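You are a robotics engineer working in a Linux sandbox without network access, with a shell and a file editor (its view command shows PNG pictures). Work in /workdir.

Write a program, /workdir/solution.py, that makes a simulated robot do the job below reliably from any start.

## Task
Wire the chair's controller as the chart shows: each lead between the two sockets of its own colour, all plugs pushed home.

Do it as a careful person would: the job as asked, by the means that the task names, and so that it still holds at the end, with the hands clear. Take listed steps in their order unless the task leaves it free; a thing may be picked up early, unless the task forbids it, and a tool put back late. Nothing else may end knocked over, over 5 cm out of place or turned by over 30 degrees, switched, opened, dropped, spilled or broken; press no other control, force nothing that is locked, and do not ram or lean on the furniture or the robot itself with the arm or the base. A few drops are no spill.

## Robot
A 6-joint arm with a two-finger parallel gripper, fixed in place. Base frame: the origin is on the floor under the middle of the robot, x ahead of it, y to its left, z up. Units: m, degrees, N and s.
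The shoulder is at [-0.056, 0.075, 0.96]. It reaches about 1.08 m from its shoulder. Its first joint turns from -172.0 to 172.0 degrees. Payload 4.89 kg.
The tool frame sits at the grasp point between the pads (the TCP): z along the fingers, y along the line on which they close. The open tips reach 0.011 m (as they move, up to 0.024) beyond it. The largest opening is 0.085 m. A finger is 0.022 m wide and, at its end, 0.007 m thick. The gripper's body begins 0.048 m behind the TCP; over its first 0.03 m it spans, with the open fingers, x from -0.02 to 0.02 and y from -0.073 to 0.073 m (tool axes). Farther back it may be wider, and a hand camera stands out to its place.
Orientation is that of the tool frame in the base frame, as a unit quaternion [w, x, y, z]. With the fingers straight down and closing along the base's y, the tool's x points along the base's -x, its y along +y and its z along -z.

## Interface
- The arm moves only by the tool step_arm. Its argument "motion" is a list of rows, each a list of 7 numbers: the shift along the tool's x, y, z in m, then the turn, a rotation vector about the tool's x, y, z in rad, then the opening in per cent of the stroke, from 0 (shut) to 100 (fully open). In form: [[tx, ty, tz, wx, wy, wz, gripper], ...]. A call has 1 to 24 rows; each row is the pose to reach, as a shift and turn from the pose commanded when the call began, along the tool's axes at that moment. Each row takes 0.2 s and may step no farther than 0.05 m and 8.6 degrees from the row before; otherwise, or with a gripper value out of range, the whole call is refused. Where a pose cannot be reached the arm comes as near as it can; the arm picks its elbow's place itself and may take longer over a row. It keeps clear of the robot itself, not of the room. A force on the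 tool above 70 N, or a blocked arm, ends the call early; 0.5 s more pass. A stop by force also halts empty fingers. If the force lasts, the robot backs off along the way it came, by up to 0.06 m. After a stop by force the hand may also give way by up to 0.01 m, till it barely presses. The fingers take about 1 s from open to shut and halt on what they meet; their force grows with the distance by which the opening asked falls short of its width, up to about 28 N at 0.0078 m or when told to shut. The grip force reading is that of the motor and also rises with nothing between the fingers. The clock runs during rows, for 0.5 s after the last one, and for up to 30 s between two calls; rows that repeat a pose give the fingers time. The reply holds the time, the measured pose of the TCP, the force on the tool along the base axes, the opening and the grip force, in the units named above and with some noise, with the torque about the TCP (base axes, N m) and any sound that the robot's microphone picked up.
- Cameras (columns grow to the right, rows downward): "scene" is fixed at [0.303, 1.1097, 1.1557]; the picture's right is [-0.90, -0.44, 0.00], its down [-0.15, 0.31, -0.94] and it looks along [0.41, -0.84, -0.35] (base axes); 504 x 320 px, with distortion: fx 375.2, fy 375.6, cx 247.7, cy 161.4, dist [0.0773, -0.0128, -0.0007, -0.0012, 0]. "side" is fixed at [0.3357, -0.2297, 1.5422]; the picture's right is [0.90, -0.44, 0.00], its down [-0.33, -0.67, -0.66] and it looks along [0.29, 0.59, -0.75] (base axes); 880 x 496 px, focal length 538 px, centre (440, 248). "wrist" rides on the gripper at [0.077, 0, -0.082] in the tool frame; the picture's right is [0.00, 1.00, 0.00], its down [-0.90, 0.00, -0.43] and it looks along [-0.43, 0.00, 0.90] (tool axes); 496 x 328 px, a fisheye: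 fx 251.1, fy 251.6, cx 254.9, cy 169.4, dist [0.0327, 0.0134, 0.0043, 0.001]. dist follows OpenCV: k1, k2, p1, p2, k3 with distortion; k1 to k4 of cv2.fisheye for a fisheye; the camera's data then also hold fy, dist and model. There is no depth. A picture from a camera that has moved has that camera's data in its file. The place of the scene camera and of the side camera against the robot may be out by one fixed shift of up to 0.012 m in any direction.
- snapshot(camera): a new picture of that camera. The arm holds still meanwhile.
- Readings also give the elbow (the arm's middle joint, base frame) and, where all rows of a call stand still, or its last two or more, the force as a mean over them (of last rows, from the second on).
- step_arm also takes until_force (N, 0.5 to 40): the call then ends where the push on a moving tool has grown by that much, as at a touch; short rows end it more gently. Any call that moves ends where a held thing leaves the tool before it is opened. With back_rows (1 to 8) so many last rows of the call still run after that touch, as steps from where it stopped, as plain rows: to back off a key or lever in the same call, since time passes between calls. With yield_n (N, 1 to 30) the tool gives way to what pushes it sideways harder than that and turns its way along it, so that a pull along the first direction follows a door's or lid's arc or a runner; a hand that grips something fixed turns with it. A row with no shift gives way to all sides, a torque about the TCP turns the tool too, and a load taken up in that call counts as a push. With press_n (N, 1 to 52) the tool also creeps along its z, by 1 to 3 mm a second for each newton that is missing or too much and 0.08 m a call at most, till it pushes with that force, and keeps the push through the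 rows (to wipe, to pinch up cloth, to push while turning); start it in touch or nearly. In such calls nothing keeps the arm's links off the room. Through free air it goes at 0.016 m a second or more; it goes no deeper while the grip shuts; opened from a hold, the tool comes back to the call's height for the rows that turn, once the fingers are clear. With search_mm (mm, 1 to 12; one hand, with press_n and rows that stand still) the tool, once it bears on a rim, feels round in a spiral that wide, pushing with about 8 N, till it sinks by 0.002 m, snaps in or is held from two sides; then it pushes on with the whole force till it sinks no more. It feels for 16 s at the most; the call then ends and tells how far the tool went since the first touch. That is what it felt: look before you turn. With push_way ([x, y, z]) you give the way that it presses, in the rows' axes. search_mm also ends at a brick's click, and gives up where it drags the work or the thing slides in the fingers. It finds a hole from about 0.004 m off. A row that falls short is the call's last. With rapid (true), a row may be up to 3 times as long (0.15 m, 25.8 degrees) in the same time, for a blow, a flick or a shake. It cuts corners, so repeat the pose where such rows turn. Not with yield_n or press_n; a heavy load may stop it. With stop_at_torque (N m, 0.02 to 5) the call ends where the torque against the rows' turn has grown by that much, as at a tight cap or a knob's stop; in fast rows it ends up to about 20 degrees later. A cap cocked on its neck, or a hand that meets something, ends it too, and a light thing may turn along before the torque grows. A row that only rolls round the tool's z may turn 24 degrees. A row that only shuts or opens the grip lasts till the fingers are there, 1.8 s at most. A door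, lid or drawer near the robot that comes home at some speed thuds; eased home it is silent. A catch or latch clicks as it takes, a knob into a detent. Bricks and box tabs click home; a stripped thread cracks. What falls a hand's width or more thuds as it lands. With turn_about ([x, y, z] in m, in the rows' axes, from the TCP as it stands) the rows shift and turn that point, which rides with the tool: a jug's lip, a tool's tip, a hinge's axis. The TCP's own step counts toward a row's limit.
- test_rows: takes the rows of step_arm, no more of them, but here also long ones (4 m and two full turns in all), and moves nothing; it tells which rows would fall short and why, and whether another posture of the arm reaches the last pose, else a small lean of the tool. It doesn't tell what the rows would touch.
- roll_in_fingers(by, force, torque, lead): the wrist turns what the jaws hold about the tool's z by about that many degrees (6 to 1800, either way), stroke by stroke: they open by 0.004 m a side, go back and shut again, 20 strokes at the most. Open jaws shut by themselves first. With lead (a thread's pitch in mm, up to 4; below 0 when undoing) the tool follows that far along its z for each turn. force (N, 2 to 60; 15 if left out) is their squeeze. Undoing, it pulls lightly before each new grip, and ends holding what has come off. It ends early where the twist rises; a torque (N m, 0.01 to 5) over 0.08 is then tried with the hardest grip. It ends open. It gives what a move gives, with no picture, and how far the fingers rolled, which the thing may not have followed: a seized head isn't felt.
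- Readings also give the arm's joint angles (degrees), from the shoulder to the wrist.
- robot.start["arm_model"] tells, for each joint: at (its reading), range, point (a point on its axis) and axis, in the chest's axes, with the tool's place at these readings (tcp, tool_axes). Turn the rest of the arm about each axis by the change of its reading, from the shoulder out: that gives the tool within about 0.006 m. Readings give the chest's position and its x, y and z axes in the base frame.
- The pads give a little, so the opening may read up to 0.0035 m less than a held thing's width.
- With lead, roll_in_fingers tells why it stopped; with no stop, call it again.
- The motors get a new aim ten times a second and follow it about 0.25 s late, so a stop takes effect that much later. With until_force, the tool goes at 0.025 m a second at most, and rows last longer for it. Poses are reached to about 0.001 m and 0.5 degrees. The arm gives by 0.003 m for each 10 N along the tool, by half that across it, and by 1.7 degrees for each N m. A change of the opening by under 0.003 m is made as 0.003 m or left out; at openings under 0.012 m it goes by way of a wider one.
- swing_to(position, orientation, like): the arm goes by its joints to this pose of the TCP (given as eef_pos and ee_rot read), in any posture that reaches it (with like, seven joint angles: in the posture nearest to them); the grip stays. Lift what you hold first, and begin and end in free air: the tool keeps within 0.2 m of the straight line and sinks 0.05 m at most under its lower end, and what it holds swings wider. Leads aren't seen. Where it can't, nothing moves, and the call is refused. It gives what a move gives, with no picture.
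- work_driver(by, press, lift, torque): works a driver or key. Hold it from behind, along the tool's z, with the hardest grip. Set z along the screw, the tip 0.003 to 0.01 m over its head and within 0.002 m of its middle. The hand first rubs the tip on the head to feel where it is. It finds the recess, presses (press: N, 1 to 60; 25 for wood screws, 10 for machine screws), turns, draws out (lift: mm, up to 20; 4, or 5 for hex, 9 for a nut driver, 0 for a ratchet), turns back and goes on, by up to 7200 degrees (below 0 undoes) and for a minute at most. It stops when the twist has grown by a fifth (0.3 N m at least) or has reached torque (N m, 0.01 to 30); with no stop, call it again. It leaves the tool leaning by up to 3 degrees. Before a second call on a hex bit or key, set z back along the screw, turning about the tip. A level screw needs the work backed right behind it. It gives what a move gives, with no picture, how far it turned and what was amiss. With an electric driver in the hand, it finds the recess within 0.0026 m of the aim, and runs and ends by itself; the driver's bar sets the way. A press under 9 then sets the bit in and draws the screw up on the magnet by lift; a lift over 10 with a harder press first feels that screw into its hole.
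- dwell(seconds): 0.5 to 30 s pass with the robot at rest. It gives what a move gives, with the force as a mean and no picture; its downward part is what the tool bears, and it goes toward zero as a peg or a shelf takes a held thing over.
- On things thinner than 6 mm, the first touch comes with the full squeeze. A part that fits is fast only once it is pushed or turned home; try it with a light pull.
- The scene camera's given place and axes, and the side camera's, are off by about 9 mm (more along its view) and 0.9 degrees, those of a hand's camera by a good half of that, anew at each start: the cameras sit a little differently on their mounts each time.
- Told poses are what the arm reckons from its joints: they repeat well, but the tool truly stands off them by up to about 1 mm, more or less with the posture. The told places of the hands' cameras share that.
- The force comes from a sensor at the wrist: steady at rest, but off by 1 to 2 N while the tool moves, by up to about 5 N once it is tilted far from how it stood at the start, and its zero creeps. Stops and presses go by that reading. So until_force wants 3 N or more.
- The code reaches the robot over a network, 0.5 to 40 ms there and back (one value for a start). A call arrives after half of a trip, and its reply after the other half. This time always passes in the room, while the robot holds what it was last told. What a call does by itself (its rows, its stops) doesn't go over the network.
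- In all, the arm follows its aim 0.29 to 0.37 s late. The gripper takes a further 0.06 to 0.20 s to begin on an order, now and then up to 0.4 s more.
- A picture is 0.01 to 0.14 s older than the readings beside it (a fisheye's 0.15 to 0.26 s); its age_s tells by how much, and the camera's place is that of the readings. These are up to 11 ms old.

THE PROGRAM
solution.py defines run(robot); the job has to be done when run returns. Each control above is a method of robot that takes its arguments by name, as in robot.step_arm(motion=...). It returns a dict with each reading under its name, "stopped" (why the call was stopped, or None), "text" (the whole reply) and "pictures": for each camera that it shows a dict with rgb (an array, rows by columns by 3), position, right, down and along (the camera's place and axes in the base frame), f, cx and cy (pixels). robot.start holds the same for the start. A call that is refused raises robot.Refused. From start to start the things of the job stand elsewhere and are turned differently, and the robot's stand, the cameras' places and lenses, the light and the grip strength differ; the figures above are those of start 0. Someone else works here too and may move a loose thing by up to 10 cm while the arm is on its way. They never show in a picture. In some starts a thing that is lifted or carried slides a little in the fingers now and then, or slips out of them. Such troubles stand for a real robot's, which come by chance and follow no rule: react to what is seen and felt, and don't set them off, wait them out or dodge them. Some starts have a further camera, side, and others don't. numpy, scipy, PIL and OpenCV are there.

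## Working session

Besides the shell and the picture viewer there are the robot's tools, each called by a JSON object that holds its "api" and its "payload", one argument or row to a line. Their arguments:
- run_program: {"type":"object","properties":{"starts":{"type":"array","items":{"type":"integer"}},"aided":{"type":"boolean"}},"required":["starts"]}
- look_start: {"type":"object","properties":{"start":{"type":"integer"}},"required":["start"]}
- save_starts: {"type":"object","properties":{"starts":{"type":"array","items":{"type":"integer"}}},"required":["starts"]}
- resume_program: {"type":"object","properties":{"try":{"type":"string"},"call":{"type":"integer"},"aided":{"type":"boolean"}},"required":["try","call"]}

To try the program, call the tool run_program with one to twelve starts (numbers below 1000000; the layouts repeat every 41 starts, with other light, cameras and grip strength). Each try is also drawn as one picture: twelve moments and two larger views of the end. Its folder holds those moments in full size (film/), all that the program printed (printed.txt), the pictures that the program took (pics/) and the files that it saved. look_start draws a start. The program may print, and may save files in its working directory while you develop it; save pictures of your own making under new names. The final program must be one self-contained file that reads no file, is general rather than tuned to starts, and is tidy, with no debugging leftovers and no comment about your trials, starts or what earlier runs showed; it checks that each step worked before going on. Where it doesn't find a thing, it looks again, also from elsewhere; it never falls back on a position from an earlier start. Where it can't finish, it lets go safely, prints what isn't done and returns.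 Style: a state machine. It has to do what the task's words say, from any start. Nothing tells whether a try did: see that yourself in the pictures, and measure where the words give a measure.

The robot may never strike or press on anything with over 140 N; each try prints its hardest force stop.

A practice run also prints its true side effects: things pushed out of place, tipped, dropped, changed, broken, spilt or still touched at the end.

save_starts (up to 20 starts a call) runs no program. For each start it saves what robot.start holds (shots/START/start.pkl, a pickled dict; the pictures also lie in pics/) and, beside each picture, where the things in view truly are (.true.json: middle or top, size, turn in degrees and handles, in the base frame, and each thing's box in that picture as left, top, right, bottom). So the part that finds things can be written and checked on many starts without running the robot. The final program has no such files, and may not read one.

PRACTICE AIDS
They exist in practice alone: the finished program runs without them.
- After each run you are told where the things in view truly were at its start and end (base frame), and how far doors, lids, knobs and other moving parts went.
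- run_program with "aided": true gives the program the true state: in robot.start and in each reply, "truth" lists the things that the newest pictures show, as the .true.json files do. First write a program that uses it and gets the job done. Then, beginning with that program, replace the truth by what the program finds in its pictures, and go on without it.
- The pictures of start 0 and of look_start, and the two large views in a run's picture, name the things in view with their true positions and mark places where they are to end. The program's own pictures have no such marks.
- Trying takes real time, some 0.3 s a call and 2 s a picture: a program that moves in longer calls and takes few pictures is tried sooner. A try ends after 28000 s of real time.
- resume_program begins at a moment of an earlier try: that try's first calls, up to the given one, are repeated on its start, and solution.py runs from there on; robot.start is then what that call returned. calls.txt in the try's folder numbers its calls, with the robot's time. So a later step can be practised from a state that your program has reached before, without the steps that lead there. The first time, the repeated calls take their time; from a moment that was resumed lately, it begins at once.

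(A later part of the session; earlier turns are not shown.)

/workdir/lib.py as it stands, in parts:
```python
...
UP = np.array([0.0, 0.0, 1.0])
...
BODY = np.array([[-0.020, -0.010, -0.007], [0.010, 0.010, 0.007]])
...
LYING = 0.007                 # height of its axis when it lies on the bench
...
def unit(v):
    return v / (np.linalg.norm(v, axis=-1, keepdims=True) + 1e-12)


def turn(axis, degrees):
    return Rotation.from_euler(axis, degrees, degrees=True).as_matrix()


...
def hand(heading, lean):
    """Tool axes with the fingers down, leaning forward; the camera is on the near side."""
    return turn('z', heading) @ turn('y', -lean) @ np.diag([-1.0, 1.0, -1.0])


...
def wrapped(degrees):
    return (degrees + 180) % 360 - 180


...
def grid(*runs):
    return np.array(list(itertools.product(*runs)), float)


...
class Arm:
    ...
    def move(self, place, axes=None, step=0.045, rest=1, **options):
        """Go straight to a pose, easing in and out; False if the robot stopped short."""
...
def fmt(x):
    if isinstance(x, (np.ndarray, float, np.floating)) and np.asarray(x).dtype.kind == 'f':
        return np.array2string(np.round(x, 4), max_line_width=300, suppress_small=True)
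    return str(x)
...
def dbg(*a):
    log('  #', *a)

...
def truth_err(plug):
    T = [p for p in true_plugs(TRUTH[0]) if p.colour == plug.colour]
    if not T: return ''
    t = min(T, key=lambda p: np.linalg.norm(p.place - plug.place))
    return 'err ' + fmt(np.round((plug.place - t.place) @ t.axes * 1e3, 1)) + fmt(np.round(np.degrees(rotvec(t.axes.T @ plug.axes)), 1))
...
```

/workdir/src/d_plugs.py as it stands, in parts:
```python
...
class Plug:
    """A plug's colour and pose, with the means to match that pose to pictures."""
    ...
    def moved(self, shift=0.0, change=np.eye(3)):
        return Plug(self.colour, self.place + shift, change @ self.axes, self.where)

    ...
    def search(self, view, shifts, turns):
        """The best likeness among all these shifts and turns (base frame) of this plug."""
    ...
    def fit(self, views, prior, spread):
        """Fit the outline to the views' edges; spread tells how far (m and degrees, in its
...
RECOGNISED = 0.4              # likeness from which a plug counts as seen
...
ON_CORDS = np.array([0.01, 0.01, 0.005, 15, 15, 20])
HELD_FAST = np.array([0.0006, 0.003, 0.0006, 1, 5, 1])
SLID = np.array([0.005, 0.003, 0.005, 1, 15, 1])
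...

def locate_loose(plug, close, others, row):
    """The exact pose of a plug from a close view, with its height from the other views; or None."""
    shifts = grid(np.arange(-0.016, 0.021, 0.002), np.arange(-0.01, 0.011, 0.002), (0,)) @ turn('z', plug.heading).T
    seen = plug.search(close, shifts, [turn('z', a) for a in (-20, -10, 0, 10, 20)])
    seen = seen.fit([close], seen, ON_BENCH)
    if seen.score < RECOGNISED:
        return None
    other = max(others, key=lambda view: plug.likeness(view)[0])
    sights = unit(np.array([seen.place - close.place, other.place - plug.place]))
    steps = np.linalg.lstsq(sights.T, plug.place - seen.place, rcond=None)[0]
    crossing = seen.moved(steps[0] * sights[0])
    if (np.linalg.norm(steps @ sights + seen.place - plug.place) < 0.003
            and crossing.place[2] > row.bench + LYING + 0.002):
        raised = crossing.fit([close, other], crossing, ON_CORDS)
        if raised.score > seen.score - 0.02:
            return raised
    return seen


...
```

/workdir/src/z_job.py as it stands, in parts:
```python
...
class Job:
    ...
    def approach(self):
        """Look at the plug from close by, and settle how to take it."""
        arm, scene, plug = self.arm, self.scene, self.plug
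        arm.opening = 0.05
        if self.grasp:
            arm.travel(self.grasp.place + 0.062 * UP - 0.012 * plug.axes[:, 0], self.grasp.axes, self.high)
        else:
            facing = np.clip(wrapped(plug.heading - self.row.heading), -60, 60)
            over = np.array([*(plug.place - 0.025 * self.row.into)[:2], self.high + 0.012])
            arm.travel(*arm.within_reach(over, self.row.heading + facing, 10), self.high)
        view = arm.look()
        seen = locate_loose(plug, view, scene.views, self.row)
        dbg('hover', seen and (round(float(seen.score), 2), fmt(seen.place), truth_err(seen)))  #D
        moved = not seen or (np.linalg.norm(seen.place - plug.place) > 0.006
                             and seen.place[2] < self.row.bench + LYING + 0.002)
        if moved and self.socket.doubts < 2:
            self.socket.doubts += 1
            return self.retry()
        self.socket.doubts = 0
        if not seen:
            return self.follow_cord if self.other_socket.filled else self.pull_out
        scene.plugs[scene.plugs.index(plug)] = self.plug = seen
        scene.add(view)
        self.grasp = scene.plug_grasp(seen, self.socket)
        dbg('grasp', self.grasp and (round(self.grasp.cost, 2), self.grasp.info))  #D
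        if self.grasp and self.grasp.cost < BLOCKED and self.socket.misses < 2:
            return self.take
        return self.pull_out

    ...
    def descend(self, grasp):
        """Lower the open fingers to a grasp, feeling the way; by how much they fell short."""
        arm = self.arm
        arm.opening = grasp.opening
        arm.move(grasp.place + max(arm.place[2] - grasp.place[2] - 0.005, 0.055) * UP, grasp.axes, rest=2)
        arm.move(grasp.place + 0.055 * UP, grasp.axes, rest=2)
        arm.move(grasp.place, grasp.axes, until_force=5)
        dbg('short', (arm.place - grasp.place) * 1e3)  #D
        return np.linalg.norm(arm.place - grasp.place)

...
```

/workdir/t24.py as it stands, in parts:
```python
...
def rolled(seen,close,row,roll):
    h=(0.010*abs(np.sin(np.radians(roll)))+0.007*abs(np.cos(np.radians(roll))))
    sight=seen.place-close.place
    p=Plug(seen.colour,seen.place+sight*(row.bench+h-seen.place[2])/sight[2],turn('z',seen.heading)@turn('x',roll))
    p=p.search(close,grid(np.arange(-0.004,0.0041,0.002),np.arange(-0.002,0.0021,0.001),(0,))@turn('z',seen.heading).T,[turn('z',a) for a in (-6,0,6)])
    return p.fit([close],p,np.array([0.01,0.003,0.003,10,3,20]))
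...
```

```bash
cd /workdir && cat src/e_grasp.py src/f_arm.py src/y_debug.py; cat t24.py; cat mkres.py; cat stress.py; cat rep.sh
```

```text
# ---------------------------------------------------------------- choosing a grasp

PICK_OPENING = 0.028
CORD_OPENING = 0.016
LEANS = (20, 14, 26, 32, 37, 41)            # of the fingers toward the plug's nose; the first is preferred
LOW = np.arange(CORD_RADIUS, 0.013, 0.003)  # heights at which a cord lies on the bench
ALOFT = np.arange(0.015, 0.05, 0.003)       # and at which it lies on a plug or hangs over it
HOIST = 0.07                                # how high a plug is lifted by its cord
BLOCKED = 3.0                               # cost from which a grasp is not tried
CAMERA = np.array([0.077, 0.0, -0.082])     # in the tool's axes


def hand_points(opening):
    """Points that outline the fingers, the knuckles and the camera, in the tool's axes."""
    points = []
    for z, inner, outer, deep in ((TIP_REACH, 0.0, FINGER_THICKNESS, 0.011), (0.012, 0.0, 0.008, 0.011),
                                  (0.0, 0.0, 0.009, 0.011), (-0.012, 0.0, 0.014, 0.013),
                                  (-0.024, 0.0, 0.032, 0.018), (-0.036, 0.01, 0.043, 0.02),
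                                  (-0.05, 0.01, 0.052, 0.02), (-0.07, 0.01, 0.056, 0.02)):
        points += [(x, side * (opening / 2 + y), z) for x in (-deep, 0, deep) for side in (-1, 1)
                   for y in (inner, outer)]
    return np.concatenate([points, CAMERA + 0.02 * np.concatenate([np.eye(3), -np.eye(3)])])


class Grasp:
    """A pose of the open hand round a plug or cord, with the fingertips at a given height."""

    def __init__(self, middle, axes, floor, opening):
        self.axes, self.opening = axes, opening
        drop = FINGER_WIDTH / 2 * abs(axes[2, 0]) + (opening / 2 + FINGER_THICKNESS) * abs(axes[2, 1])
        self.tip = np.array([*middle[:2], floor + drop])
        self.place = self.tip - TIP_REACH * axes[:, 2]
        self.cost = 0.0
        self.to_plug = None   # for a cord: where the plug will lie, from the fingertips


class Hold:
    """Where a plug sits in the fingers."""

    def __init__(self, plug, place, axes):
        self.colour = plug.colour
        self.offset, self.axes = (plug.place - place) @ axes, axes.T @ plug.axes

    def centred(self):
        """The same once the shutting fingers have brought the plug in line with them."""
        ahead = unit(self.axes[:, 0] * [1, 0, 1])
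        self.offset = self.offset * [1, 0, 1]
        self.axes = np.array([ahead, [0, 1, 0], np.cross(ahead, [0, 1, 0])]).T
        return self

    def plug(self, place, axes):
        return Plug(self.colour, place + axes @ self.offset, axes @ self.axes, 'held')

    def tool_pose(self, place, axes):
        """The tool's pose that puts the plug at this pose."""
        tool_axes = axes @ self.axes.T
        return place - tool_axes @ self.offset, tool_axes


class Scene:
    """The bench as last seen; judges where the hand can go."""

    def __init__(self, row, reach, views):
        self.row, self.reach = row, reach
        self.plugs = find_plugs(views, row)
        self.seated = [seated_plug(socket, row) for socket in row.sockets if socket.filled]
        self.views, self.maps = [], []
        for view in views:
            self.add(view)

    def add(self, view):
        self.views.append(view)
        self.maps.append(cord_maps(view, self.row, self.plugs + self.seated))

    def crowding(self, points, colours):
        """How surely a cord is at each point: one view must show it and all must allow it."""
        wanted = [COLOURS.index(colour) for colour in colours]
        allowed, shown = 1.0, 0.0
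        for view, maps in zip(self.views, self.maps):
            pixels = view.project(points)
            inside = view.inside(pixels)[..., None]
            if inside.any():
                allows, shows = (view.sample(image, pixels, cv2.INTER_NEAREST)[..., wanted] for image in maps)
                allowed, shown = np.minimum(allowed, np.where(inside, allows, 1)), np.maximum(shown, shows * inside)
        return (np.minimum(allowed, shown) * np.ones(points.shape[:-1] + (1,))).max(-1)

    def clearance(self, grasp, target):
        """Least gap between the hand, on its way down to a grasp, and the units and other plugs."""
        row = self.row
        points = grasp.place + hand_points(grasp.opening) @ grasp.axes.T
        gaps = [np.maximum(row.before(points), points[:, 2] - row.bench - UNIT_HEIGHT).min() - 0.003,
                points[-6:, 2].min() - row.bench - 0.005]
        swept = points + np.arange(0, 0.06, 0.006)[:, None, None] * UP
        whole = BODY + [[-0.01, 0, 0], [0.01, 0, 0]]
        for other in self.plugs + self.seated:
            if np.linalg.norm(other.place - grasp.place) < 0.17 and np.linalg.norm(other.place - target.place) > 0.015:
                gaps.append(box_distance((swept - other.place) @ other.axes, whole).min())
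        return min(gaps)

    def cords_at(self, middle, heading, xs, ys, heights, colours=COLOURS):
        """The area, in square centimetres, that cords at these heights cover of a patch of the bench."""
        cells = grid(np.arange(*xs, 0.002), np.arange(*ys, 0.002), (0,)) @ turn('z', heading).T
        points = [*middle[:2], self.row.bench] + cells + np.array(heights)[:, None, None] * UP
        return 0.04 * ramp(self.crowding(points, colours).max(0), 0.4, 0.8).sum()

    def cords_round(self, plug, along):
        """How much cord lies on the bench where the fingers would stand, and how much above it."""
        xs, flanks = (along - 0.012, along + 0.012), ((-0.023, -0.011), (0.013, 0.025))
        low = sum(self.cords_at(plug.place, plug.heading, xs, ys, LOW) for ys in flanks)
        high = sum(self.cords_at(plug.place, plug.heading, xs, ys, ALOFT) for ys in flanks)
        return low, high + self.cords_at(plug.place, plug.heading, xs, (-0.010, 0.011), ALOFT, plug.other_colours)

    def fit_for(self, hold, socket, spare=0.018):
        """Whether a plug held like this can be pushed home, with so much reach to spare."""
        place, axes = hold.tool_pose(socket.place - SEATED * self.row.into, self.row.axes)
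        points = place + hand_points(PLUG_WIDTH) @ axes.T
        return (self.reach.spare(place, axes) > spare
                and self.row.before(points[points[:, 2] < self.row.bench + UNIT_HEIGHT]).min() > 0.001)

    def plug_grasp(self, plug, socket):
        """The plainest grasp of a plug that is clear, within reach and fit for its socket; or None."""
        best = None
        pitch = turn('y', -np.degrees(np.arcsin(plug.axes[2, 0])))
        for along, penalty in ((-0.005, 0.0), (-0.009, 0.2), (-0.013, 0.6)):
            low, high = self.cords_round(plug, along)
            rise = 0.0055 if low > 0.08 else 0.0012
            floor = max(plug.place[2] - LYING + 0.0012, self.row.bench + rise)
            for lean, yaw, roll in itertools.product(LEANS, (0, -12, 12, -24, 24), (0, -10, 10, -18, 18)):
                cost = (penalty + 0.3 * (low > 0.08) + BLOCKED * min(high / 0.25, 1.5)
                        + abs(lean - 20) / 30 + abs(yaw) / 20 + abs(roll) / 10)
                if best and cost >= best.cost:
                    continue
                axes = turn('z', plug.heading + yaw) @ turn('x', roll) @ pitch @ hand(0, lean)
                opening = PICK_OPENING + 0.00045 * abs(yaw) + 0.00025 * abs(roll)
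                grasp = Grasp(plug.place + along * plug.axes[:, 0], axes, floor, opening)
                if (self.reach.spare(grasp.place, axes) > 0.004
                        and self.fit_for(Hold(plug, grasp.place, axes).centred(), socket)):
                    grasp.cost = cost + max(0.003 - self.clearance(grasp, plug), 0) / 0.001
                    grasp.info = dict(along=along, lean=lean, yaw=yaw, roll=roll, low=round(float(low), 2), high=round(float(high), 2))  #D
                    if not best or grasp.cost < best.cost:
                        best = grasp
        return best

    def cord_grasp(self, plug, cord, tries):
        """A clear grasp of the cord near its plug, farther back the more tries have failed; or None."""
        row, best = self.row, None
        patch = grid(np.arange(-0.012, 0.013, 0.003), np.arange(-0.008, 0.009, 0.002), (0,))
        for k in range(2, 25):
            point, ahead = cord[k], unit(cord[k - 2] - cord[k + 2])
            if abs(ahead[2]) > 0.75 or cord_shown(plug.colour, cord[None, k:k + 3], self.views).mean() < 0.5:
                continue
            heading, floor = heading_of(ahead), max(row.bench + 0.0006, point[2] - 0.014)
            heights = floor - row.bench + np.r_[LOW, ALOFT]
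            beside = sum(self.cords_at(point, heading, (-0.013, 0.013), ys, heights)
                         for ys in ((-0.017, -0.005), (0.007, 0.019)))
            between = sum(cord_shown(colour, point + patch[None] @ turn('z', heading).T, self.views).mean()
                          for colour in plug.other_colours if colour != 'white')
            between += 0.3 * self.cords_at(point, heading, (-0.013, 0.013), (-0.005, 0.006), heights,
                                           plug.other_colours)
            for lean, back in itertools.product((10, 0, 20, 30), (0, 180)):
                grasp = Grasp(point, hand(heading + back, lean), floor, CORD_OPENING)
                facing = abs(wrapped(heading + back - row.heading))
                if self.reach.spare(grasp.place, grasp.axes) > 0.004 and facing < 120:
                    grasp.cost = (4 * beside + 40 * between + abs(k - 3 - 4 * (tries % 3)) / 8 + abs(lean - 10) / 40
                                  + facing / 200 + max(0.003 - self.clearance(grasp, plug), 0) / 0.001)
                    grasp.to_plug = (k * LINK - BOOT[1, 0]) * unit(ahead * [1, 1, 0])
                    grasp.info = dict(k=k, lean=lean, back=back, z=round(float(point[2] - row.bench), 3), cords=round(float(beside), 2), between=round(float(between), 3))  #D
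                    if not best or grasp.cost < best.cost:
                        best = grasp
        return best

    def way_out(self, plug, grasp):
        """The hand's poses that take a plug, held by its cord, to where the fingers have room round it.

        The plug is hoisted nose down, so that other cords slide off it, and laid down farther back;
        one that points away from the units is turned toward them."""
        row = self.row
        anchors = [s.place for s in row.sockets if s.colour == plug.colour and s.filled]
        heading = heading_of(grasp.to_plug)
        facing = wrapped(heading - row.heading)
        left = turn('z', heading)[:, 1]

        def landing(move):
            return Grasp(grasp.tip + move[:3], turn('z', move[3]) @ grasp.axes, row.bench + 0.002, CORD_OPENING)

        def cost(move):
            shift, down = move[:3], landing(move)
            there = Plug(plug.colour, down.tip + turn('z', move[3]) @ grasp.to_plug, turn('z', heading + move[3]))
            low, high = self.cords_round(there, -0.005)
            near = [np.linalg.norm(p.place - there.place) for p in self.plugs if p is not plug]
            return (10 * high + 1.5 * low + 10 * np.linalg.norm(shift) + 8 * abs(shift @ left)
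                    + max(abs(facing + move[3]) - 60, 0) / 10 + abs(move[3]) / 60
                    + 100 * max(0.055 - min(near, default=1), 0)
                    + 100 * max(0.075 - row.before(there.place), row.before(there.place) - 0.23, 0)
                    + 100 * sum(max(np.linalg.norm(a - there.place) - 0.3, 0) for a in anchors)
                    + 500 * max(0.003 - self.clearance(down, plug), 0)
                    + 200 * max(0.01 - self.reach.spare(down.place, down.axes), 0))

        turns = [0] if abs(facing) < 60 else -np.sign(facing) * np.array([0, 35, 70])
        moves = grid((-0.04, -0.055, -0.07, -0.09, -0.11), np.arange(-0.06, 0.061, 0.015), (0,), turns)
        moves[:, :3] = moves[:, :3] @ turn('z', row.heading + np.clip(facing, -60, 60)).T
        move = min(moves, key=cost)
        dbg('way out', move)  #D
        way = []
        for share, height, tipped in ((0.3, HOIST, 0.5), (0.7, HOIST, 0.5)):
            for tip in np.linspace(tipped, -0.3, 9):
                axes = turn('z', share * move[3]) @ from_rotvec(tip * left) @ grasp.axes
                up = Grasp(grasp.tip + share * move[:3], axes, max(grasp.tip[2], row.bench + height), 0.0)
                if self.reach.spare(up.place, axes) > 0.01:
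                    break
            way.append(up)
        return [(pose.place, pose.axes) for pose in way + [landing(move)]]

    def way_over(self, plug, grasp):
        """The hand's pose that tips a plug, gripped where it lies on its side, past its balance."""
        poses = [Grasp(grasp.tip, from_rotvec(roll * plug.axes[:, 0]) @ grasp.axes, self.row.bench + 0.012, PICK_OPENING)
                 for roll in (-0.85, 0.85)]
        pose = max(poses, key=lambda p: min(self.reach.spare(p.place, p.axes), self.clearance(p, plug)))
        return pose.place, pose.axes


def cover_cost(sockets, plugs, row):
    """How badly a lead that hangs between these two sockets would lie in the way of these plugs."""
    a, b = (row.along(socket.place) for socket in sockets)
    half = abs(b - a) / 2
    deep = np.sqrt(max(2 * (0.975 * CORD_LENGTH / np.pi) ** 2 - half ** 2, 0))
    t = np.linspace(0, np.pi, 40)
    along = np.r_[a, b, (a + b) / 2 + half * np.cos(t) * (1 + 0.25 * np.sin(t))]
    before = np.r_[0.02, 0.02, 0.04 + 0.9 * deep * np.sin(t)]
    cost = 0.0
    for plug in plugs:
        gap = np.hypot(along - row.along(plug.place), before - row.before(plug.place))
        cost += (np.exp(-(gap / 0.035) ** 2) * np.where(before < 0.09, 2, 1)).max()
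    return cost


def next_colours(plugs, row):
    """The unfinished colours, in the order that leaves the fewest plugs under finished leads."""
    sockets = {c: [s for s in row.sockets if s.colour == c] for c in COLOURS}
    left = [c for c in COLOURS if not all(s.filled for s in sockets[c])]
    costs = {(a, b): cover_cost(sockets[a], [p for p in plugs if p.colour == b], row) for a in left for b in left}
    order = min(itertools.permutations(left), key=lambda o: sum(costs[pair] for pair in itertools.combinations(o, 2)))
    return sorted(order, key=lambda c: not any(s.filled for s in sockets[c]))


# ---------------------------------------------------------------- the arm

class Reach:
    """How far the arm is from full stretch, worked out from its joint axes."""

    def __init__(self, start):
        model = start['arm_model']
        points = np.array(model['point']) + start['chest position']
        axes = np.array(model['axis'])
        tcp, along = np.array(model['tcp']) + start['chest position'], np.array(model['tool_axes'][2])
        normal = axes[1]

        def in_plane(v):
            return np.linalg.norm(v - (v @ normal) * normal)

        wrist = points[5] + ((points[6] - points[5]) @ axes[5]) * axes[5]
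        self.base = np.array([*points[0][:2], points[1][2]])
        self.stretch = in_plane(points[3] - points[1]) + in_plane(points[4] - points[3])
        self.tool = (tcp - wrist) @ along
        self.aside = (wrist - self.base) @ normal
        self.link = (wrist - points[4]) @ unit(np.cross(along, normal))

    def spare(self, place, axes):
        """By how many metres the arm could stretch further at this pose of the tool."""
        wrist = place - self.tool * axes[:, 2] - self.base
        radius = max(np.hypot(wrist[0], wrist[1]), abs(self.aside))
        angle = np.arctan2(wrist[1], wrist[0]) - np.arcsin(self.aside / radius)
        normal = np.array([-np.sin(angle), np.cos(angle), 0.0])
        end = wrist - self.aside * normal - self.link * unit(np.cross(axes[:, 2], normal))
        return self.stretch - np.linalg.norm(end)


class Arm:
    """Moves the tool to poses given in the base frame and keeps the newest readings."""

    def __init__(self, robot):
        self.robot = robot
        self.reach = Reach(robot.start)
        self.mount = np.zeros(6)
        self.opening = STROKE
        self.snapped = False  # a plug was heard to latch
        self.tugged = False   # a lead caught on something, or a plug was heard to pop out
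        self.note(robot.start)

    def note(self, reply):
        self.reply = reply
        self.place = np.array(reply['eef_pos'], float)
        w, x, y, z = reply['ee_rot']
        self.axes = Rotation.from_quat([x, y, z, w]).as_matrix()
        self.force = np.array(reply.get('mean force', reply['contact_force']), float)
        self.width = reply['gripper_width']
        self.stopped = reply['stopped']
        for line in reply['text'].splitlines():
            if line.startswith('heard'):
                self.snapped |= 'snap' in line
                self.tugged |= 'pop' in line

    def send(self, poses, **options):
        """One call through these poses, each a place and axes in the base frame."""
        grip = 100 * self.opening / STROKE
        rows = [[*map(float, (place - self.place) @ self.axes),
                 *map(float, rotvec(self.axes.T @ axes)), grip] for place, axes in poses]
        self.note(self.robot.step_arm(motion=rows, **options))
        log_move(self, poses[-1], options)  #D
        return not self.stopped

    def move(self, place, axes=None, step=0.045, rest=1, **options):
        """Go straight to a pose, easing in and out; False if the robot stopped short."""
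        axes = self.axes if axes is None else axes
        shift, twist = place - self.place, rotvec(axes @ self.axes.T)
        rows = int(max(np.linalg.norm(shift) / step, np.linalg.norm(twist) / 0.14)) + 1
        if rows > 20:
            return (self.move(self.place + shift / 2, from_rotvec(twist / 2) @ self.axes, step, 0, **options)
                    and self.move(place, axes, step, rest, **options))
        shares = np.cumsum([0.5] + [1.0] * (rows - 1) + [0.5] + [0.0] * rest) / rows
        return self.send([(self.place + s * shift, from_rotvec(s * twist) @ self.axes) for s in shares], **options)

    def tow(self, place, axes):
        """Take a lead to a pose; False if it catches on the way.

        The force reading drifts as the hand turns, so a wide turn is made in parts."""
        twist = rotvec(axes @ self.axes.T)
        if np.linalg.norm(twist) > 0.3:
            return self.tow((self.place + place) / 2, from_rotvec(twist / 2) @ self.axes) and self.tow(place, axes)
        free = self.move(place, axes, rest=0, until_force=SNAG)
        self.tugged |= not free
        return free

    def shift(self, by, **options):
        return self.move(self.place + by, **options)

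    @property
    def tip(self):
        return self.place + TIP_REACH * self.axes[:, 2]

    def within_reach(self, place, heading, lean):
        """This pose for looking, leaning further forward if the arm is too short for it."""
        while lean < 45 and self.reach.spare(place, hand(heading, lean)) < 0.01:
            lean += 3
        return place, hand(heading, lean)

    def travel(self, place, axes, height):
        """Go to a pose with the fingertips no lower than this height on the way across."""
        if self.tip[2] < height - 0.005 and not self.shift((height - self.tip[2]) * UP, rest=0):
            return False
        rise = height - (place + TIP_REACH * axes[:, 2])[2]
        return (rise < 0.005 or self.move(place + rise * UP, axes, rest=0)) and self.move(place, axes)

    def grip(self, opening):
        self.opening = opening
        return self.send([(self.place, self.axes)] * 3)

    def look(self):
        reply = self.robot.snapshot(camera='wrist')
        log_look(self, reply, caller())  #D
        return View(reply['pictures']['wrist'], self.mount)




import pickle, time
SHOTS = []
LOG = []
T0 = time.time()
SKIP = ('time_s', 'eef_pos', 'ee_rot', 'contact_force', 'moment', 'gripper_width', 'finger_force', 'joint angles', 'elbow', 'chest position', 'chest axes', 'mean force')
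CALLS = [0]
ECHO = [False]
def fmt(x):
    if isinstance(x, (np.ndarray, float, np.floating)) and np.asarray(x).dtype.kind == 'f':
        return np.array2string(np.round(x, 4), max_line_width=300, suppress_small=True)
    return str(x)
def log(*a):
    LOG.append(' '.join(fmt(x) for x in a))
    if ECHO[0]: print(LOG[-1])
def log_move(arm, pose, options):
    L = arm.reply; CALLS[0] += 1
    extra = [l for l in L['text'].split('\n') if l.split(':')[0] not in SKIP and not l.startswith('joints allow')]
    log('    mv', CALLS[0], 't', L['time_s'], L['eef_pos'], 'err', np.round((arm.place - pose[0]) * 1e3, 1), np.round(np.degrees(rotvec(arm.axes @ pose[1].T)), 1), 'F', np.round(arm.force, 1), 'w', L['gripper_width'], options or '', extra or '')
TRUTH = [None]
def caller():
    import sys
    n = sys._getframe(2).f_code.co_name
    return dict(overview='top', approach='hover', align='held', look_at='seat').get(n, n)
def peek(arm, tag):
    if PEEK: log_look(arm, arm.robot.snapshot(camera='wrist'), tag)
PEEK = True
def log_look(arm, reply, tag):
    CALLS[0] += 1
    TRUTH[0] = (reply.get('truth') or []) + ((TRUTH[0] or []) if tag == 'top' and SHOTS and SHOTS[-1]['tag'] == 'top' else [])
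    SHOTS.append(dict(pic=reply['pictures']['wrist'], truth=reply.get('truth'), tag=tag, place=arm.place, axes=arm.axes, mount=arm.mount.copy(), width=arm.width, call=CALLS[0]))
    log('    look', len(SHOTS) - 1, tag, 'call', CALLS[0])
EXTRA = {}
def dump():
    pickle.dump(dict(shots=SHOTS, extra=EXTRA), open('shots.pkl', 'wb'))
    log('real time', round(time.time() - T0))
    open('log.txt', 'w').write('\n'.join(LOG) + '\n')
def dbg(*a):
    log('  #', *a)

def true_plugs(truth):
    return [Plug(t['name'].split()[0], np.array(t['centre']), turn('z', t['yaw'] + 90) @ turn('y', 90 - t['tilt'])) for t in truth or [] if 'plug' in t['name']]
def truth_err(plug):
    T = [p for p in true_plugs(TRUTH[0]) if p.colour == plug.colour]
    if not T: return ''
    t = min(T, key=lambda p: np.linalg.norm(p.place - plug.place))
    return 'err ' + fmt(np.round((plug.place - t.place) @ t.axes * 1e3, 1)) + fmt(np.round(np.degrees(rotvec(t.axes.T @ plug.axes)), 1))
from t7 import *
import glob
def rolled(seen,close,row,roll):
    h=(0.010*abs(np.sin(np.radians(roll)))+0.007*abs(np.cos(np.radians(roll))))
    sight=seen.place-close.place
    p=Plug(seen.colour,seen.place+sight*(row.bench+h-seen.place[2])/sight[2],turn('z',seen.heading)@turn('x',roll))
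    p=p.search(close,grid(np.arange(-0.004,0.0041,0.002),np.arange(-0.002,0.0021,0.001),(0,))@turn('z',seen.heading).T,[turn('z',a) for a in (-6,0,6)])
    return p.fit([close],p,np.array([0.01,0.003,0.003,10,3,20]))
def roll_of(p): return np.degrees(np.arctan2(p.axes[2,1],p.axes[2,2]))
if __name__=='__main__':
  ims=[]
  for a in sys.argv[1:]:
   for d in sorted(glob.glob('runs/'+a)):
    D=pickle.load(open(d+'/shots.pkl','rb')); S=D['shots']; row=Row(D['extra']['row']['places'])
    for k,s in enumerate(S):
        if s['tag']!='hover': continue
        tip=s['place']+TIP_REACH*s['axes'][:,2]-0.06*UP; T=true_plugs(s['truth'])
        if not T: continue
        t=min(T,key=lambda t:np.linalg.norm(t.place-tip))
        if np.linalg.norm(t.place-tip)>0.05: continue
        v=View(s['pic'],s['mount']); best=None
        for h in (t.heading,t.heading+180):
            p=Plug(t.colour,np.array([*t.place[:2],row.bench+LYING]),turn('z',h))
            shifts = grid(np.arange(-0.016, 0.021, 0.002), np.arange(-0.01, 0.011, 0.002), (0,)) @ turn('z', h).T
            p=p.search(v,shifts,[turn('z',a) for a in (-10,0,10)]); p=p.fit([v],p,ON_BENCH)
            if not best or p.score>best.score: best=p
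        R=[rolled(best,v,row,r) for r in (-55,-30,30,55,90)]
        b=max(R,key=lambda p:p.score)
        if b.score>best.score-0.02 or t.place[2]>0.7495:
            print(d[5:],k,t.colour,'z %.3f'%t.place[2],'flat %.2f'%best.score,' '.join('%d:%.2f'%(roll_of(p),p.score) for p in R),'next',S[min(k+1,len(S)-1)]['tag'],S[min(k+1,len(S)-1)]['width'])
            ims.append(cv2.getRectSubPix(v.image,(80,90),tuple(map(float,v.project(t.place)))))
  sheet(ims[:40],'tmp/a.png',10,scale=1.5)
# mkres.py RUN CALL [extra.py]: solution.py = lib + a Job that resumes after that call of that run, at scan
from t7 import *
d,call=sys.argv[1],int(sys.argv[2])
D=pickle.load(open('runs/'+d+'/shots.pkl','rb')); S=[s for s in D['shots'] if s['call']<=call+10]
T=[]
tops=[k for k,s in enumerate(S) if s['tag']=='top' and s['call']<=call+10][-4:]
T=sum([true_plugs(S[k]['truth']) for k in tops],[])
so=[(c,p.tolist(),bool(any(np.linalg.norm(t.place-p)<0.015 for t in T))) for c,p in D['extra']['row']['sockets']]
R=Reach(pickle.load(open('shots/1/start.pkl','rb')))
print([(c,f) for c,p,f in so])
code='''

def _reach(self, start):
    self.__dict__.update(%r); self.base = np.array(self.base)
Reach.__init__ = _reach
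class Resumed(Job):
    def survey(self):
        self.row = Row(np.array(%r))
        for c, p, f in %r:
            s = Socket(c, np.array(p)); s.filled = f; s.latched = int(f); self.row.sockets.append(s)
        self.arm.mount[:] = %r
        EXTRA['row'] = dict(places=self.row.places, sockets=[(s.colour, s.place) for s in self.row.sockets])
        return self.scan
Job = Resumed
'''%({k:np.asarray(v).tolist() for k,v in R.__dict__.items()},D['extra']['row']['places'].tolist(),so,S[-1]['mount'].tolist())
open('solution.py','w').write(open('lib.py').read()+code+(open(sys.argv[3]).read() if len(sys.argv)>3 else ''))

class Messy(Job):
    drops = [(80, 20), (0, 150), (-85, -100), (80, -10)]
    def carry(self):
        if not self.drops or self.socket.tries:
            return super().carry()
        arm = self.arm
        roll, yaw = self.drops[0]; self.drops = self.drops[1:]
        here = self.held.place
        there = self.row.point(self.row.along(here), 0.15, 0.085 if roll else 0.03)
        arm.shift(0.10 * UP)
        R = turn('z', yaw) @ turn('x', roll) @ hand(0, 0 if abs(yaw) > 60 else 20)
        arm.move(there + 0.03 * UP, R, until_force=9); arm.move(there, R, until_force=8)
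        arm.grip(0.05)
        if roll:
            arm.shift(-0.05 * R[:, 2] + 0.01 * UP)
        arm.shift(0.06 * UP); arm.move(arm.place, hand(0, 10))
        dbg('DROPPED', self.plug.colour, roll, yaw)
        return self.retry()
Job = Messy
#!/bin/bash
# summary of a batch: setbacks in order
for d in runs/$1_start*; do
 echo "== ${d#runs/} $(tail -1 $d/printed.txt | cut -c1-80) | $(grep -m1 -o 'misfit [0-9.]*' $d/log.txt) | gap $(grep -o "'gap', [-0-9.]*" $d/log.txt | cut -d' ' -f2 | sort -n | sed -n '1p;$p' | tr '\n' ' ')"
 grep -n 'FAIL\|Traceback\|Error\|REFUSED\|search gap\|withdrawn\|seat.*None\|DROPPED\|STATE follow_cord' $d/log.txt | sed 's/ *# //; s/FAIL //; s/\.[0-9][0-9]* *.*//; s/STATE //' | tr '\n' ';' | cut -c1-900; echo
done
```

```bash
cd /workdir && ./rep.sh 018 | cut -c1-1000; grep -v '    mv\|option' runs/018_start59/log.txt | cut -c1-220 | awk 'NR>=1' | grep -n 'STATE\|hover\|grasp\|FAIL\|chosen\|DROPPED\|seat' | sed -n '1,400p' | tail -220 | cut -c1-170 | head -130
```

```text
== 018_start56 8 835 | misfit 0.0942 | gap -1.5 0.7 
69:DROPPED white 80 20;70:carry white;113:DROPPED yellow 0 150;114:carry yellow;158:DROPPED green -85 -100;159:carry green;263:DROPPED white 80 -10;264:carry white;312:hoist white;435:withdrawn 17;445:search gap 5;628:inspect red;793:hoist green;887:hoist green;

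== 018_start57 7 801 | misfit 0.0701 | gap -0.3 0.5 
69:DROPPED red 80 20;70:carry red;113:DROPPED red 0 150;114:carry red;158:DROPPED green -85 -100;159:carry green;203:DROPPED green 80 -10;204:carry green;536:hoist red;738:hoist green;830:hoist green;

== 018_start58 10 953 | misfit 0.156 | gap -0.8 1.2 
69:DROPPED white 80 20;70:carry white;113:DROPPED white 0 150;114:carry white;217:roll_over white;263:roll_over white;307:DROPPED green -85 -100;308:carry green;356:hoist white;463:DROPPED green 80 -10;464:carry green;740:withdrawn 16;780:hover red;802:hover red;824:follow_cord 718;872:hoist red;919:withdrawn 17;

== 018_start59 Not done: no plug is surely home in these sockets: yellow, red | misfit 0.1281 | gap -0.7 2.4 
69:DROPPED red 80 20;70:carry red;170:DROPPED red 0 150;171:carry red;219:hoist red;265:roll_over red;309:DROPPED white -85 -100;310:carry white;353:DROPPED white 80 -10;354:carry white;505:take red;609:withdrawn 16;671:hoist red;680:seat green None;692:seat green None;695:seat blue None;698:seat red None;704:seat blue None;844:take red;866:hover red;913:withdrawn 17;952:hover green;973:hover green;994:follow_cord 814;1042:hoist green;1137:hoist red;1167:take red;1197:take red;1238:hoist red;1268:take red;1298:take red;1339:hoist red;1369:take red;1399:take red;1440:hoist red;1470:take red;1500:take red;1541:hoist red;1571:take red;1601:take red;1642:hoist red;1672:take red;1702:take red;1743:hoist red;1773:take red;1803:take red;1844:hoist red;1882:roll_over red;1920:roll_over red;1961:hoist red;2002:hoist red;2021:check_all yellow;2026:inspect yellow;

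318:    look 110 seat call 377
319:  # seat green None
320:    look 111 seat call 379
321:  # seat blue None
322:    look 112 seat call 381
323:  # seat red None
324:    look 113 seat call 383
325:  # seat red (0.88, 'gap', -0.2, 0.4, 'err [-0.1  0.3  0.7][-0.1  0.   0.4]')
326:    look 114 seat call 385
327:  # seat blue None
328:STATE scan 581.5
334:STATE choose 590.4
335:  # chosen blue ('[0.738  0.5069 0.7472]', -17) to [0.8096 0.2921 0.7825]
336:STATE approach 590.4
337:    look 119 hover call 397
338:  # hover (0.98, '[0.7386 0.5066 0.7471]', 'err [ 0.7 -0.2  0.1][-0.1 -0.7 -0.3]')
339:  # grasp (np.float64(0.0), {'along': -0.005, 'lean': 20, 'yaw': 0, 'roll': 0, 'low': 0.0, 'high': 0.0})
340:STATE take 596.6
343:STATE carry 604.4
344:STATE align 619.4
347:STATE insert 620.9
349:STATE push 622.4
351:STATE release 623.8
352:STATE inspect 628.9
353:    look 122 seat call 415
354:  # seat blue (0.79, 'gap', -0.5, -0.1, 'err [ 0.2 -0.5  0.5][-0.  -0.8 -0.1]')
355:STATE scan 630.3
361:STATE choose 640.
362:  # chosen blue ('[0.772  0.5984 0.7473]', 50) to [0.8098 0.585  0.7826]
363:STATE approach 640.
364:    look 127 hover call 427
365:  # hover (0.97, '[0.7718 0.5995 0.7472]', 'err [ 0.9 -0.3  0.2][-0.7  0.1 -0.6]')
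366:  # grasp (np.float64(0.57), {'along': -0.005, 'lean': 37, 'yaw': 0, 'roll': 0, 'low': 0.0, 'high': 0.0})
367:STATE take 647.9
370:STATE carry 655.6
371:STATE align 663.6
374:STATE insert 665.1
376:STATE push 666.3
378:STATE release 667.9
379:STATE inspect 673.
380:    look 130 seat call 446
381:  # seat blue (0.83, 'gap', -0.2, 0.0, 'err [-0.1  0.2  0.6][-0.2  0.2  0. ]')
382:STATE scan 674.8
388:STATE choose 683.7
389:  # chosen red ('[0.7266 0.2887 0.7473]', 89) to [0.8097 0.3341 0.7825]
390:STATE approach 683.7
391:    look 135 hover call 458
392:  # hover (0.74, '[0.724  0.29   0.7535]', 'err [-0.1  0.   1.5][-17.9  -0.8  -0. ]')
393:  # grasp (np.float64(0.5), {'along': -0.009, 'lean': 20, 'yaw': 0, 'roll': 0, 'low': 0.12, 'high': 0.0})
394:STATE take 689.
397:  # FAIL take red
398:STATE scan 699.6
404:STATE choose 710.8
405:  # chosen red ('[0.7271 0.2889 0.7473]', 88) to [0.8097 0.3341 0.7825]
406:STATE approach 710.8
407:    look 141 hover call 477
408:  # hover (0.8, '[0.7238 0.295  0.7476]', 'err [ 4.   0.3 -4.4][-0.2 -0.9  0.7]')
409:  # FAIL hover red
410:STATE scan 716.1
416:STATE choose 726.8
417:  # chosen green ('[0.677  0.1493 0.7472]', 58) to [ 0.8098 -0.0075  0.7825]
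418:STATE approach 726.8
419:    look 146 hover call 489
420:  # hover (0.96, '[0.6766 0.1498 0.7472]', 'err [0.5 0.8 0.2][-0.3 -0.5 -0.2]')
421:  # grasp (np.float64(0.41), {'along': -0.005, 'lean': 20, 'yaw': 0, 'roll': 0, 'low': 0.0, 'high': 0.03})
422:STATE take 731.3
425:STATE carry 738.9
426:STATE align 753.2
429:STATE insert 754.7
431:STATE withdraw 755.9
434:STATE align 757.2
437:STATE insert 758.7
439:STATE push 760.1
441:STATE release 761.6
442:STATE inspect 766.1
443:    look 151 seat call 514
444:  # seat green (0.92, 'gap', -0.7, -0.9, 'err [ 0.4 -0.3  0.5][0.2 0.1 0.1]')
445:STATE scan 767.3
451:STATE choose 776.1
452:  # chosen green ('[0.6948 0.1149 0.7473]', 98) to [0.8096 0.2502 0.7825]
453:STATE approach 776.1
454:    look 156 hover call 526
455:  # hover None
456:  # FAIL hover green
457:STATE scan 781.7
463:STATE choose 792.6
464:  # chosen green ('[0.6945 0.1162 0.7473]', 97) to [0.8096 0.2502 0.7825]
465:STATE approach 792.6
466:    look 161 hover call 538
467:  # hover None
468:  # FAIL hover green
469:STATE scan 798.2
475:STATE choose 809.
476:  # chosen green ('[0.6948 0.1156 0.7473]', 98) to [0.8096 0.2502 0.7825]
477:STATE approach 809.
478:    look 166 hover call 550
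479:  # hover None
480:STATE follow_cord 814.6
495:STATE hoist 844.9
503:  # FAIL hoist green
504:STATE scan 881.7
510:STATE choose 891.1
511:  # chosen green ('[0.7315 0.0518 0.7471]', 36) to [0.8096 0.2502 0.7825]
512:STATE approach 891.1
513:    look 188 hover call 604
514:  # hover (0.95, '[0.7291 0.0557 0.7514]', 'err [-0.1 -0.3  0.4][4.7 0.3 2.7]')
515:  # grasp (np.float64(0.58), {'along': -0.009, 'lean': 20, 'yaw': 0, 'roll': 0, 'low': 0.04, 'high': 0.03})
516:STATE take 896.5
519:STATE carry 904.9
521:STATE align 921.4
524:STATE insert 923.
526:STATE push 924.5
528:STATE release 925.8
529:STATE inspect 930.6
530:    look 191 seat call 624
531:  # seat green (0.84, 'gap', -0.1, 0.3, 'err [-0.2  0.4  0.6][-0.1  0.6  0.3]')
532:STATE scan 933.1
538:STATE choose 943.
539:  # chosen red ('[0.7268 0.2929 0.7472]', 88) to [0.8097 0.3341 0.7825]
540:STATE approach 943.
541:    look 196 hover call 636
542:  # hover (0.86, '[0.7246 0.2955 0.7476]', 'err [ 4.6 -0.5 -4.4][ 1.8 -1.4  1.7]')
543:  # grasp (np.float64(5.4), {'along': -0.005, 'lean': 20, 'yaw': -12, 'roll': 0, 'low': 0.12, 'high': 1.29})
544:STATE pull_out 947.5
545:STATE hoist 947.5
553:  # FAIL hoist red
554:STATE scan 973.2
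560:STATE choose 983.8
561:  # chosen red ('[0.6131 0.2729 0.7473]', 26) to [0.8097 0.3341 0.7825]
562:STATE approach 983.8
```

```bash
cd /workdir && cp -r src tmp/src_018 && python3 - <<'EOF'
import re
p='src/d_plugs.py'; s=open(p).read()
s=s.replace('''    @property
    def other_colours(self):''','''    @property
    def roll(self):
        """About its length, in degrees; both faces are alike."""
        return wrapped(2 * np.degrees(np.arctan2(self.axes[2, 1], self.axes[2, 2]))) / 2

    @property
    def underside(self):
        """The height of its lowest edge."""
        return self.place[2] - abs(self.axes[2, 1:]) @ BODY[1, 1:]

    @property
    def other_colours(self):''')
s=s.replace('''HELD_FAST =''','''ON_EDGE = np.array([0.01, 0.003, 0.003, 10, 3, 20])
HELD_FAST =''')
s=s.replace('''def locate_loose(plug, close, others, row):
    """The exact pose of a plug from a close view, with its height from the other views; or None."""
''','''def locate_rolled(flat, view, row, roll):
    """A plug that was fitted as lying flat, fitted again as standing on an edge with about this roll."""
    plug = Plug(flat.colour, flat.place, turn('z', flat.heading) @ turn('x', roll))
    sight = flat.place - view.place
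    plug = plug.moved(sight * (row.bench - plug.underside) / sight[2])
    shifts = grid(np.arange(-0.004, 0.005, 0.002), np.arange(-0.002, 0.003, 0.001), (0,)) @ turn('z', flat.heading).T
    plug = plug.search(view, shifts, [turn('z', a) for a in (-6, 0, 6)])
    return plug.fit([view], plug, ON_EDGE)


def locate_loose(plug, close, others, row):
    """The exact pose of a plug from a close view, with its height from the other views; or None."""
''')
s=s.replace('''    if seen.score < RECOGNISED:
        return None
    other =''','''    rolled = max((locate_rolled(seen, close, row, roll) for roll in (-55, -30, 30, 55, 90)), key=lambda p: p.score)
    if abs(rolled.roll) > 20 and rolled.score > max(seen.score + 0.08, 0.7):
        return rolled
    if seen.score < RECOGNISED:
        return None
    other =''')
open(p,'w').write(s)

p='src/e_grasp.py'; s=open(p).read()
s=s.replace('''        self.cost = 0.0
        self.to_plug''','''        self.up = unit(UP - axes[2, 1] * axes[:, 1])  # the way down to it lies in the fingers' plane
        self.cost = 0.0
        self.to_plug''')
s=s.replace("swept = points + np.arange(0, 0.06, 0.006)[:, None, None] * UP","swept = points + np.arange(0, 0.06, 0.006)[:, None, None] * grasp.up")
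s=s.replace('''        for along, penalty in ((-0.005''','''        cant = np.clip(0.7 * plug.roll, -CANT, CANT) * (20 < abs(plug.roll) < 65)  # toward a plug on its edge
        for along, penalty in ((-0.005''')
s=s.replace("floor = max(plug.place[2] - LYING + 0.0012, self.row.bench + rise)","floor = max(plug.underside + 0.0012, self.row.bench + rise) if not cant else self.row.bench + 0.0005")
s=s.replace("turn('x', roll) @ pitch @ hand(0, lean)","turn('x', cant + roll) @ pitch @ hand(0, lean)")
s=s.replace('''HOIST = 0.07 ''','''CANT = 28                                   # the most that the hand rolls with a plug, in degrees
HOIST = 0.07 ''')
s=s.replace("grasp.info = dict(along=along,","grasp.info = dict(cant=round(float(cant)), along=along,")
open(p,'w').write(s)

p='src/z_job.py'; s=open(p).read()
s=s.replace('''        arm.move(grasp.place + max(arm.place[2] - grasp.place[2] - 0.005, 0.055) * UP, grasp.axes, rest=2)
        arm.move(grasp.place + 0.055 * UP, grasp.axes, rest=2)
''','''        above = grasp.place + 0.055 * grasp.up
        arm.move(above + max(arm.place[2] - above[2] - 0.005, 0) * UP, grasp.axes, rest=2)
        arm.move(above, grasp.axes, rest=2)
''')
s=s.replace("dbg('hover', seen and (round(float(seen.score), 2), fmt(seen.place), truth_err(seen)))","dbg('hover', seen and (round(float(seen.score), 2), fmt(seen.place), 'roll', round(float(seen.roll)), truth_err(seen)))")
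open(p,'w').write(s)
EOF
python3 build.py lib && grep -n 'hover\|STATE take\|FAIL' runs/018_start59/log.txt | sed -n '60,100p' | cut -c1-140; cat t7.py
```

```text
887:  # hover (0.96, '[0.6766 0.1498 0.7472]', 'err [0.5 0.8 0.2][-0.3 -0.5 -0.2]')
889:STATE take 731.3
950:    look 156 hover call 526
951:  # hover None
952:  # FAIL hover green
971:    look 161 hover call 538
972:  # hover None
973:  # FAIL hover green
992:    look 166 hover call 550
993:  # hover None
1042:  # FAIL hoist green
1061:    look 188 hover call 604
1062:  # hover (0.95, '[0.7291 0.0557 0.7514]', 'err [-0.1 -0.3  0.4][4.7 0.3 2.7]')
1064:STATE take 896.5
1114:    look 196 hover call 636
1115:  # hover (0.86, '[0.7246 0.2955 0.7476]', 'err [ 4.6 -0.5 -4.4][ 1.8 -1.4  1.7]')
1137:  # FAIL hoist red
1155:    look 205 hover call 663
1156:  # hover (0.81, '[0.613  0.2712 0.7512]', 'err [ 1.  -0.3 -0.8][ 6.1 -0.2  0.3]')
1158:STATE take 988.
1167:  # FAIL take red
1185:    look 211 hover call 682
1186:  # hover (0.74, '[0.6168 0.2733 0.7475]', 'err [ 4.9  1.4 -4.4][-0.2 -1.7  1.7]')
1188:STATE take 1013.1
1197:  # FAIL take red
1215:    look 217 hover call 701
1216:  # hover (0.76, '[0.6132 0.2697 0.7528]', 'err [ 0.1 -0.4  0.8][-0.9 -0.8  0.7]')
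1238:  # FAIL hoist red
1256:    look 226 hover call 728
1257:  # hover (0.95, '[0.5977 0.313  0.7515]', 'err [ 0.7 -0.1 -0.5][31.   0.3  0.6]')
1259:STATE take 1077.6
1268:  # FAIL take red
1286:    look 232 hover call 747
1287:  # hover (0.94, '[0.5978 0.3122 0.7521]', 'err [0.8 0.2 0.1][33.3  0.4  0.9]')
1289:STATE take 1102.1
1298:  # FAIL take red
1316:    look 238 hover call 766
1317:  # hover (0.93, '[0.5976 0.3118 0.7527]', 'err [ 0.6 -0.2  0.7][33.2  0.9  0.5]')
1339:  # FAIL hoist red
1357:    look 247 hover call 793
1358:  # hover (0.94, '[0.6032 0.3511 0.7517]', 'err [0.2 0.1 0.7][32.  0.  0.]')
from lib import *
import pickle,time,sys
from devlib import sheet
def load(d):
    D=pickle.load(open(d+'/shots.pkl','rb')); S=D['shots']
    V=[]
    for s in S:
        v=View(s['pic'],s['mount']); v.s=s; v.T=true_plugs(s['truth']); V.append(v)
    return D,V
def err(p,T):
    T=[t for t in T if t.colour==p.colour]
    if not T: return np.full(6,999.)
    t=min(T,key=lambda t:np.linalg.norm(t.place-p.place))
    return np.r_[(p.place-t.place)@t.axes*1e3,np.degrees(rotvec(t.axes.T@p.axes))]
if __name__=='__main__':
    D,V=load('runs/008_start1')
    row=Row(D['extra']['row']['places'])
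    tops=[v for v in V if v.s['tag']=='top']
    for k in (0,3,27,45):
        t=time.time(); P=find_plugs(tops[k:k+3],row); T=sum([v.T for v in tops[k:k+3]],[])
        print('scan',k,round(time.time()-t,1),len(set(tuple(t.place) for t in T if t.place[2]<0.77)))
        for p in P: print('  ',p.colour,round(p.score,2),p.place.round(3),err(p,T).round(1))
```

```bash
cd /workdir && sed -n '1134,1142p' runs/018_start59/log.txt | cut -c1-150; python3 mkres.py 018_start59 652
```

```text
    look 200 hoist call 649
    mv 650 t 971.6 [0.5914, 0.2541, 0.7667] err [0.1 0.  0. ] [0. 0. 0.] F [ 0.4 -0.1  0.4] w 0.016  
    mv 651 t 973.2 [0.591, 0.254, 0.8165] err [-0.4 -0.1 -0.2] [0. 0. 0.] F [ 0.7 -0.5 -0.6] w 0.016  
  # FAIL hoist red
STATE scan 973.2
    mv 652 t 975. [0.5909, 0.254, 0.8683] err [-0.1  0.   0.2] [ 0.1 -0.3  0. ] F [ 0.  -0.1 -0.5] w 0.0853  
    mv 653 t 977.7 [0.6843, 0.5431, 0.9524] err [-0.4  0.4 -0.2] [0.  0.2 0.3] F [ 0.2 -0.5 -0.3] w 0.0853  
    look 201 top call 654
    mv 655 t 979.7 [0.6839, 0.3426, 0.9524] err [-0.8 -0.1 -0.2] [ 0.1  0.2 -0.2] F [ 0.2  0.3 -0.3] w 0.0853  
[('white', True), ('green', True), ('yellow', True), ('white', True), ('yellow', True), ('green', True), ('blue', True), ('red', False), ('red', True), ('blue', True)]
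```

{"api": "resume_program", "payload": {
  "try": "018_start59",
  "call": 652,
  "aided": true
}}

```text
start 59: the program ran to its end; ended at 1087 s after 82 calls; force stops 0; side effects: none; picture: runs/019_start59/film.png
truly, at the start (base frame, m): red lead middle [0.595, 0.319, 0.743]; red plug middle [0.709, 0.247, 0.747], turned -98.0 degrees; red plug middle [0.723, 0.35, 0.747], turned -98.0 degrees; blue lead middle [0.637, 0.592, 0.743]; blue plug middle [0.738, 0.507, 0.747], turned -107.0 degrees; blue plug middle [0.769, 0.606, 0.747], turned -107.0 degrees; yellow lead middle [0.582, 0.229, 0.745]; yellow plug middle [0.687, 0.304, 0.747], turned -83.0 degrees; yellow plug middle [0.717, 0.196, 0.747], turned -80.0 degrees; green lead middle [0.569, 0.092, 0.746]; green plug middle [0.618, 0.225, 0.747], turned -38.0 degrees; green plug middle [0.673, 0.146, 0.748], turned -32.0 degrees; white lead middle [0.573, 0.049, 0.743]; white plug middle [0.705, 0.068, 0.747], turned -104.0 degrees; white plug middle [0.677, -0.031, 0.747], turned -105.0 degrees
truly, at the end (base frame, m): red lead middle [0.683, 0.395, 0.761]; red plug middle [0.8, 0.335, 0.782], turned -90.0 degrees; red plug middle [0.8, 0.445, 0.782], turned -90.0 degrees; blue lead middle [0.705, 0.439, 0.767]; blue plug middle [0.8, 0.293, 0.782], turned -91.0 degrees; blue plug middle [0.8, 0.585, 0.782], turned -90.0 degrees; yellow lead middle [0.693, 0.114, 0.762]; yellow plug middle [0.8, 0.208, 0.782], turned -90.0 degrees; yellow plug middle [0.8, 0.085, 0.782], turned -90.0 degrees; green lead middle [0.696, 0.123, 0.762]; green plug middle [0.8, 0.25, 0.782], turned -90.0 degrees; green plug middle [0.8, -0.007, 0.782], turned -91.0 degrees;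 white lead middle [0.699, 0.033, 0.76]; white plug middle [0.8, 0.166, 0.782], turned -89.0 degrees; white plug middle [0.8, -0.1, 0.782], turned -91.0 degrees
All leads are wired.
2 1087
```

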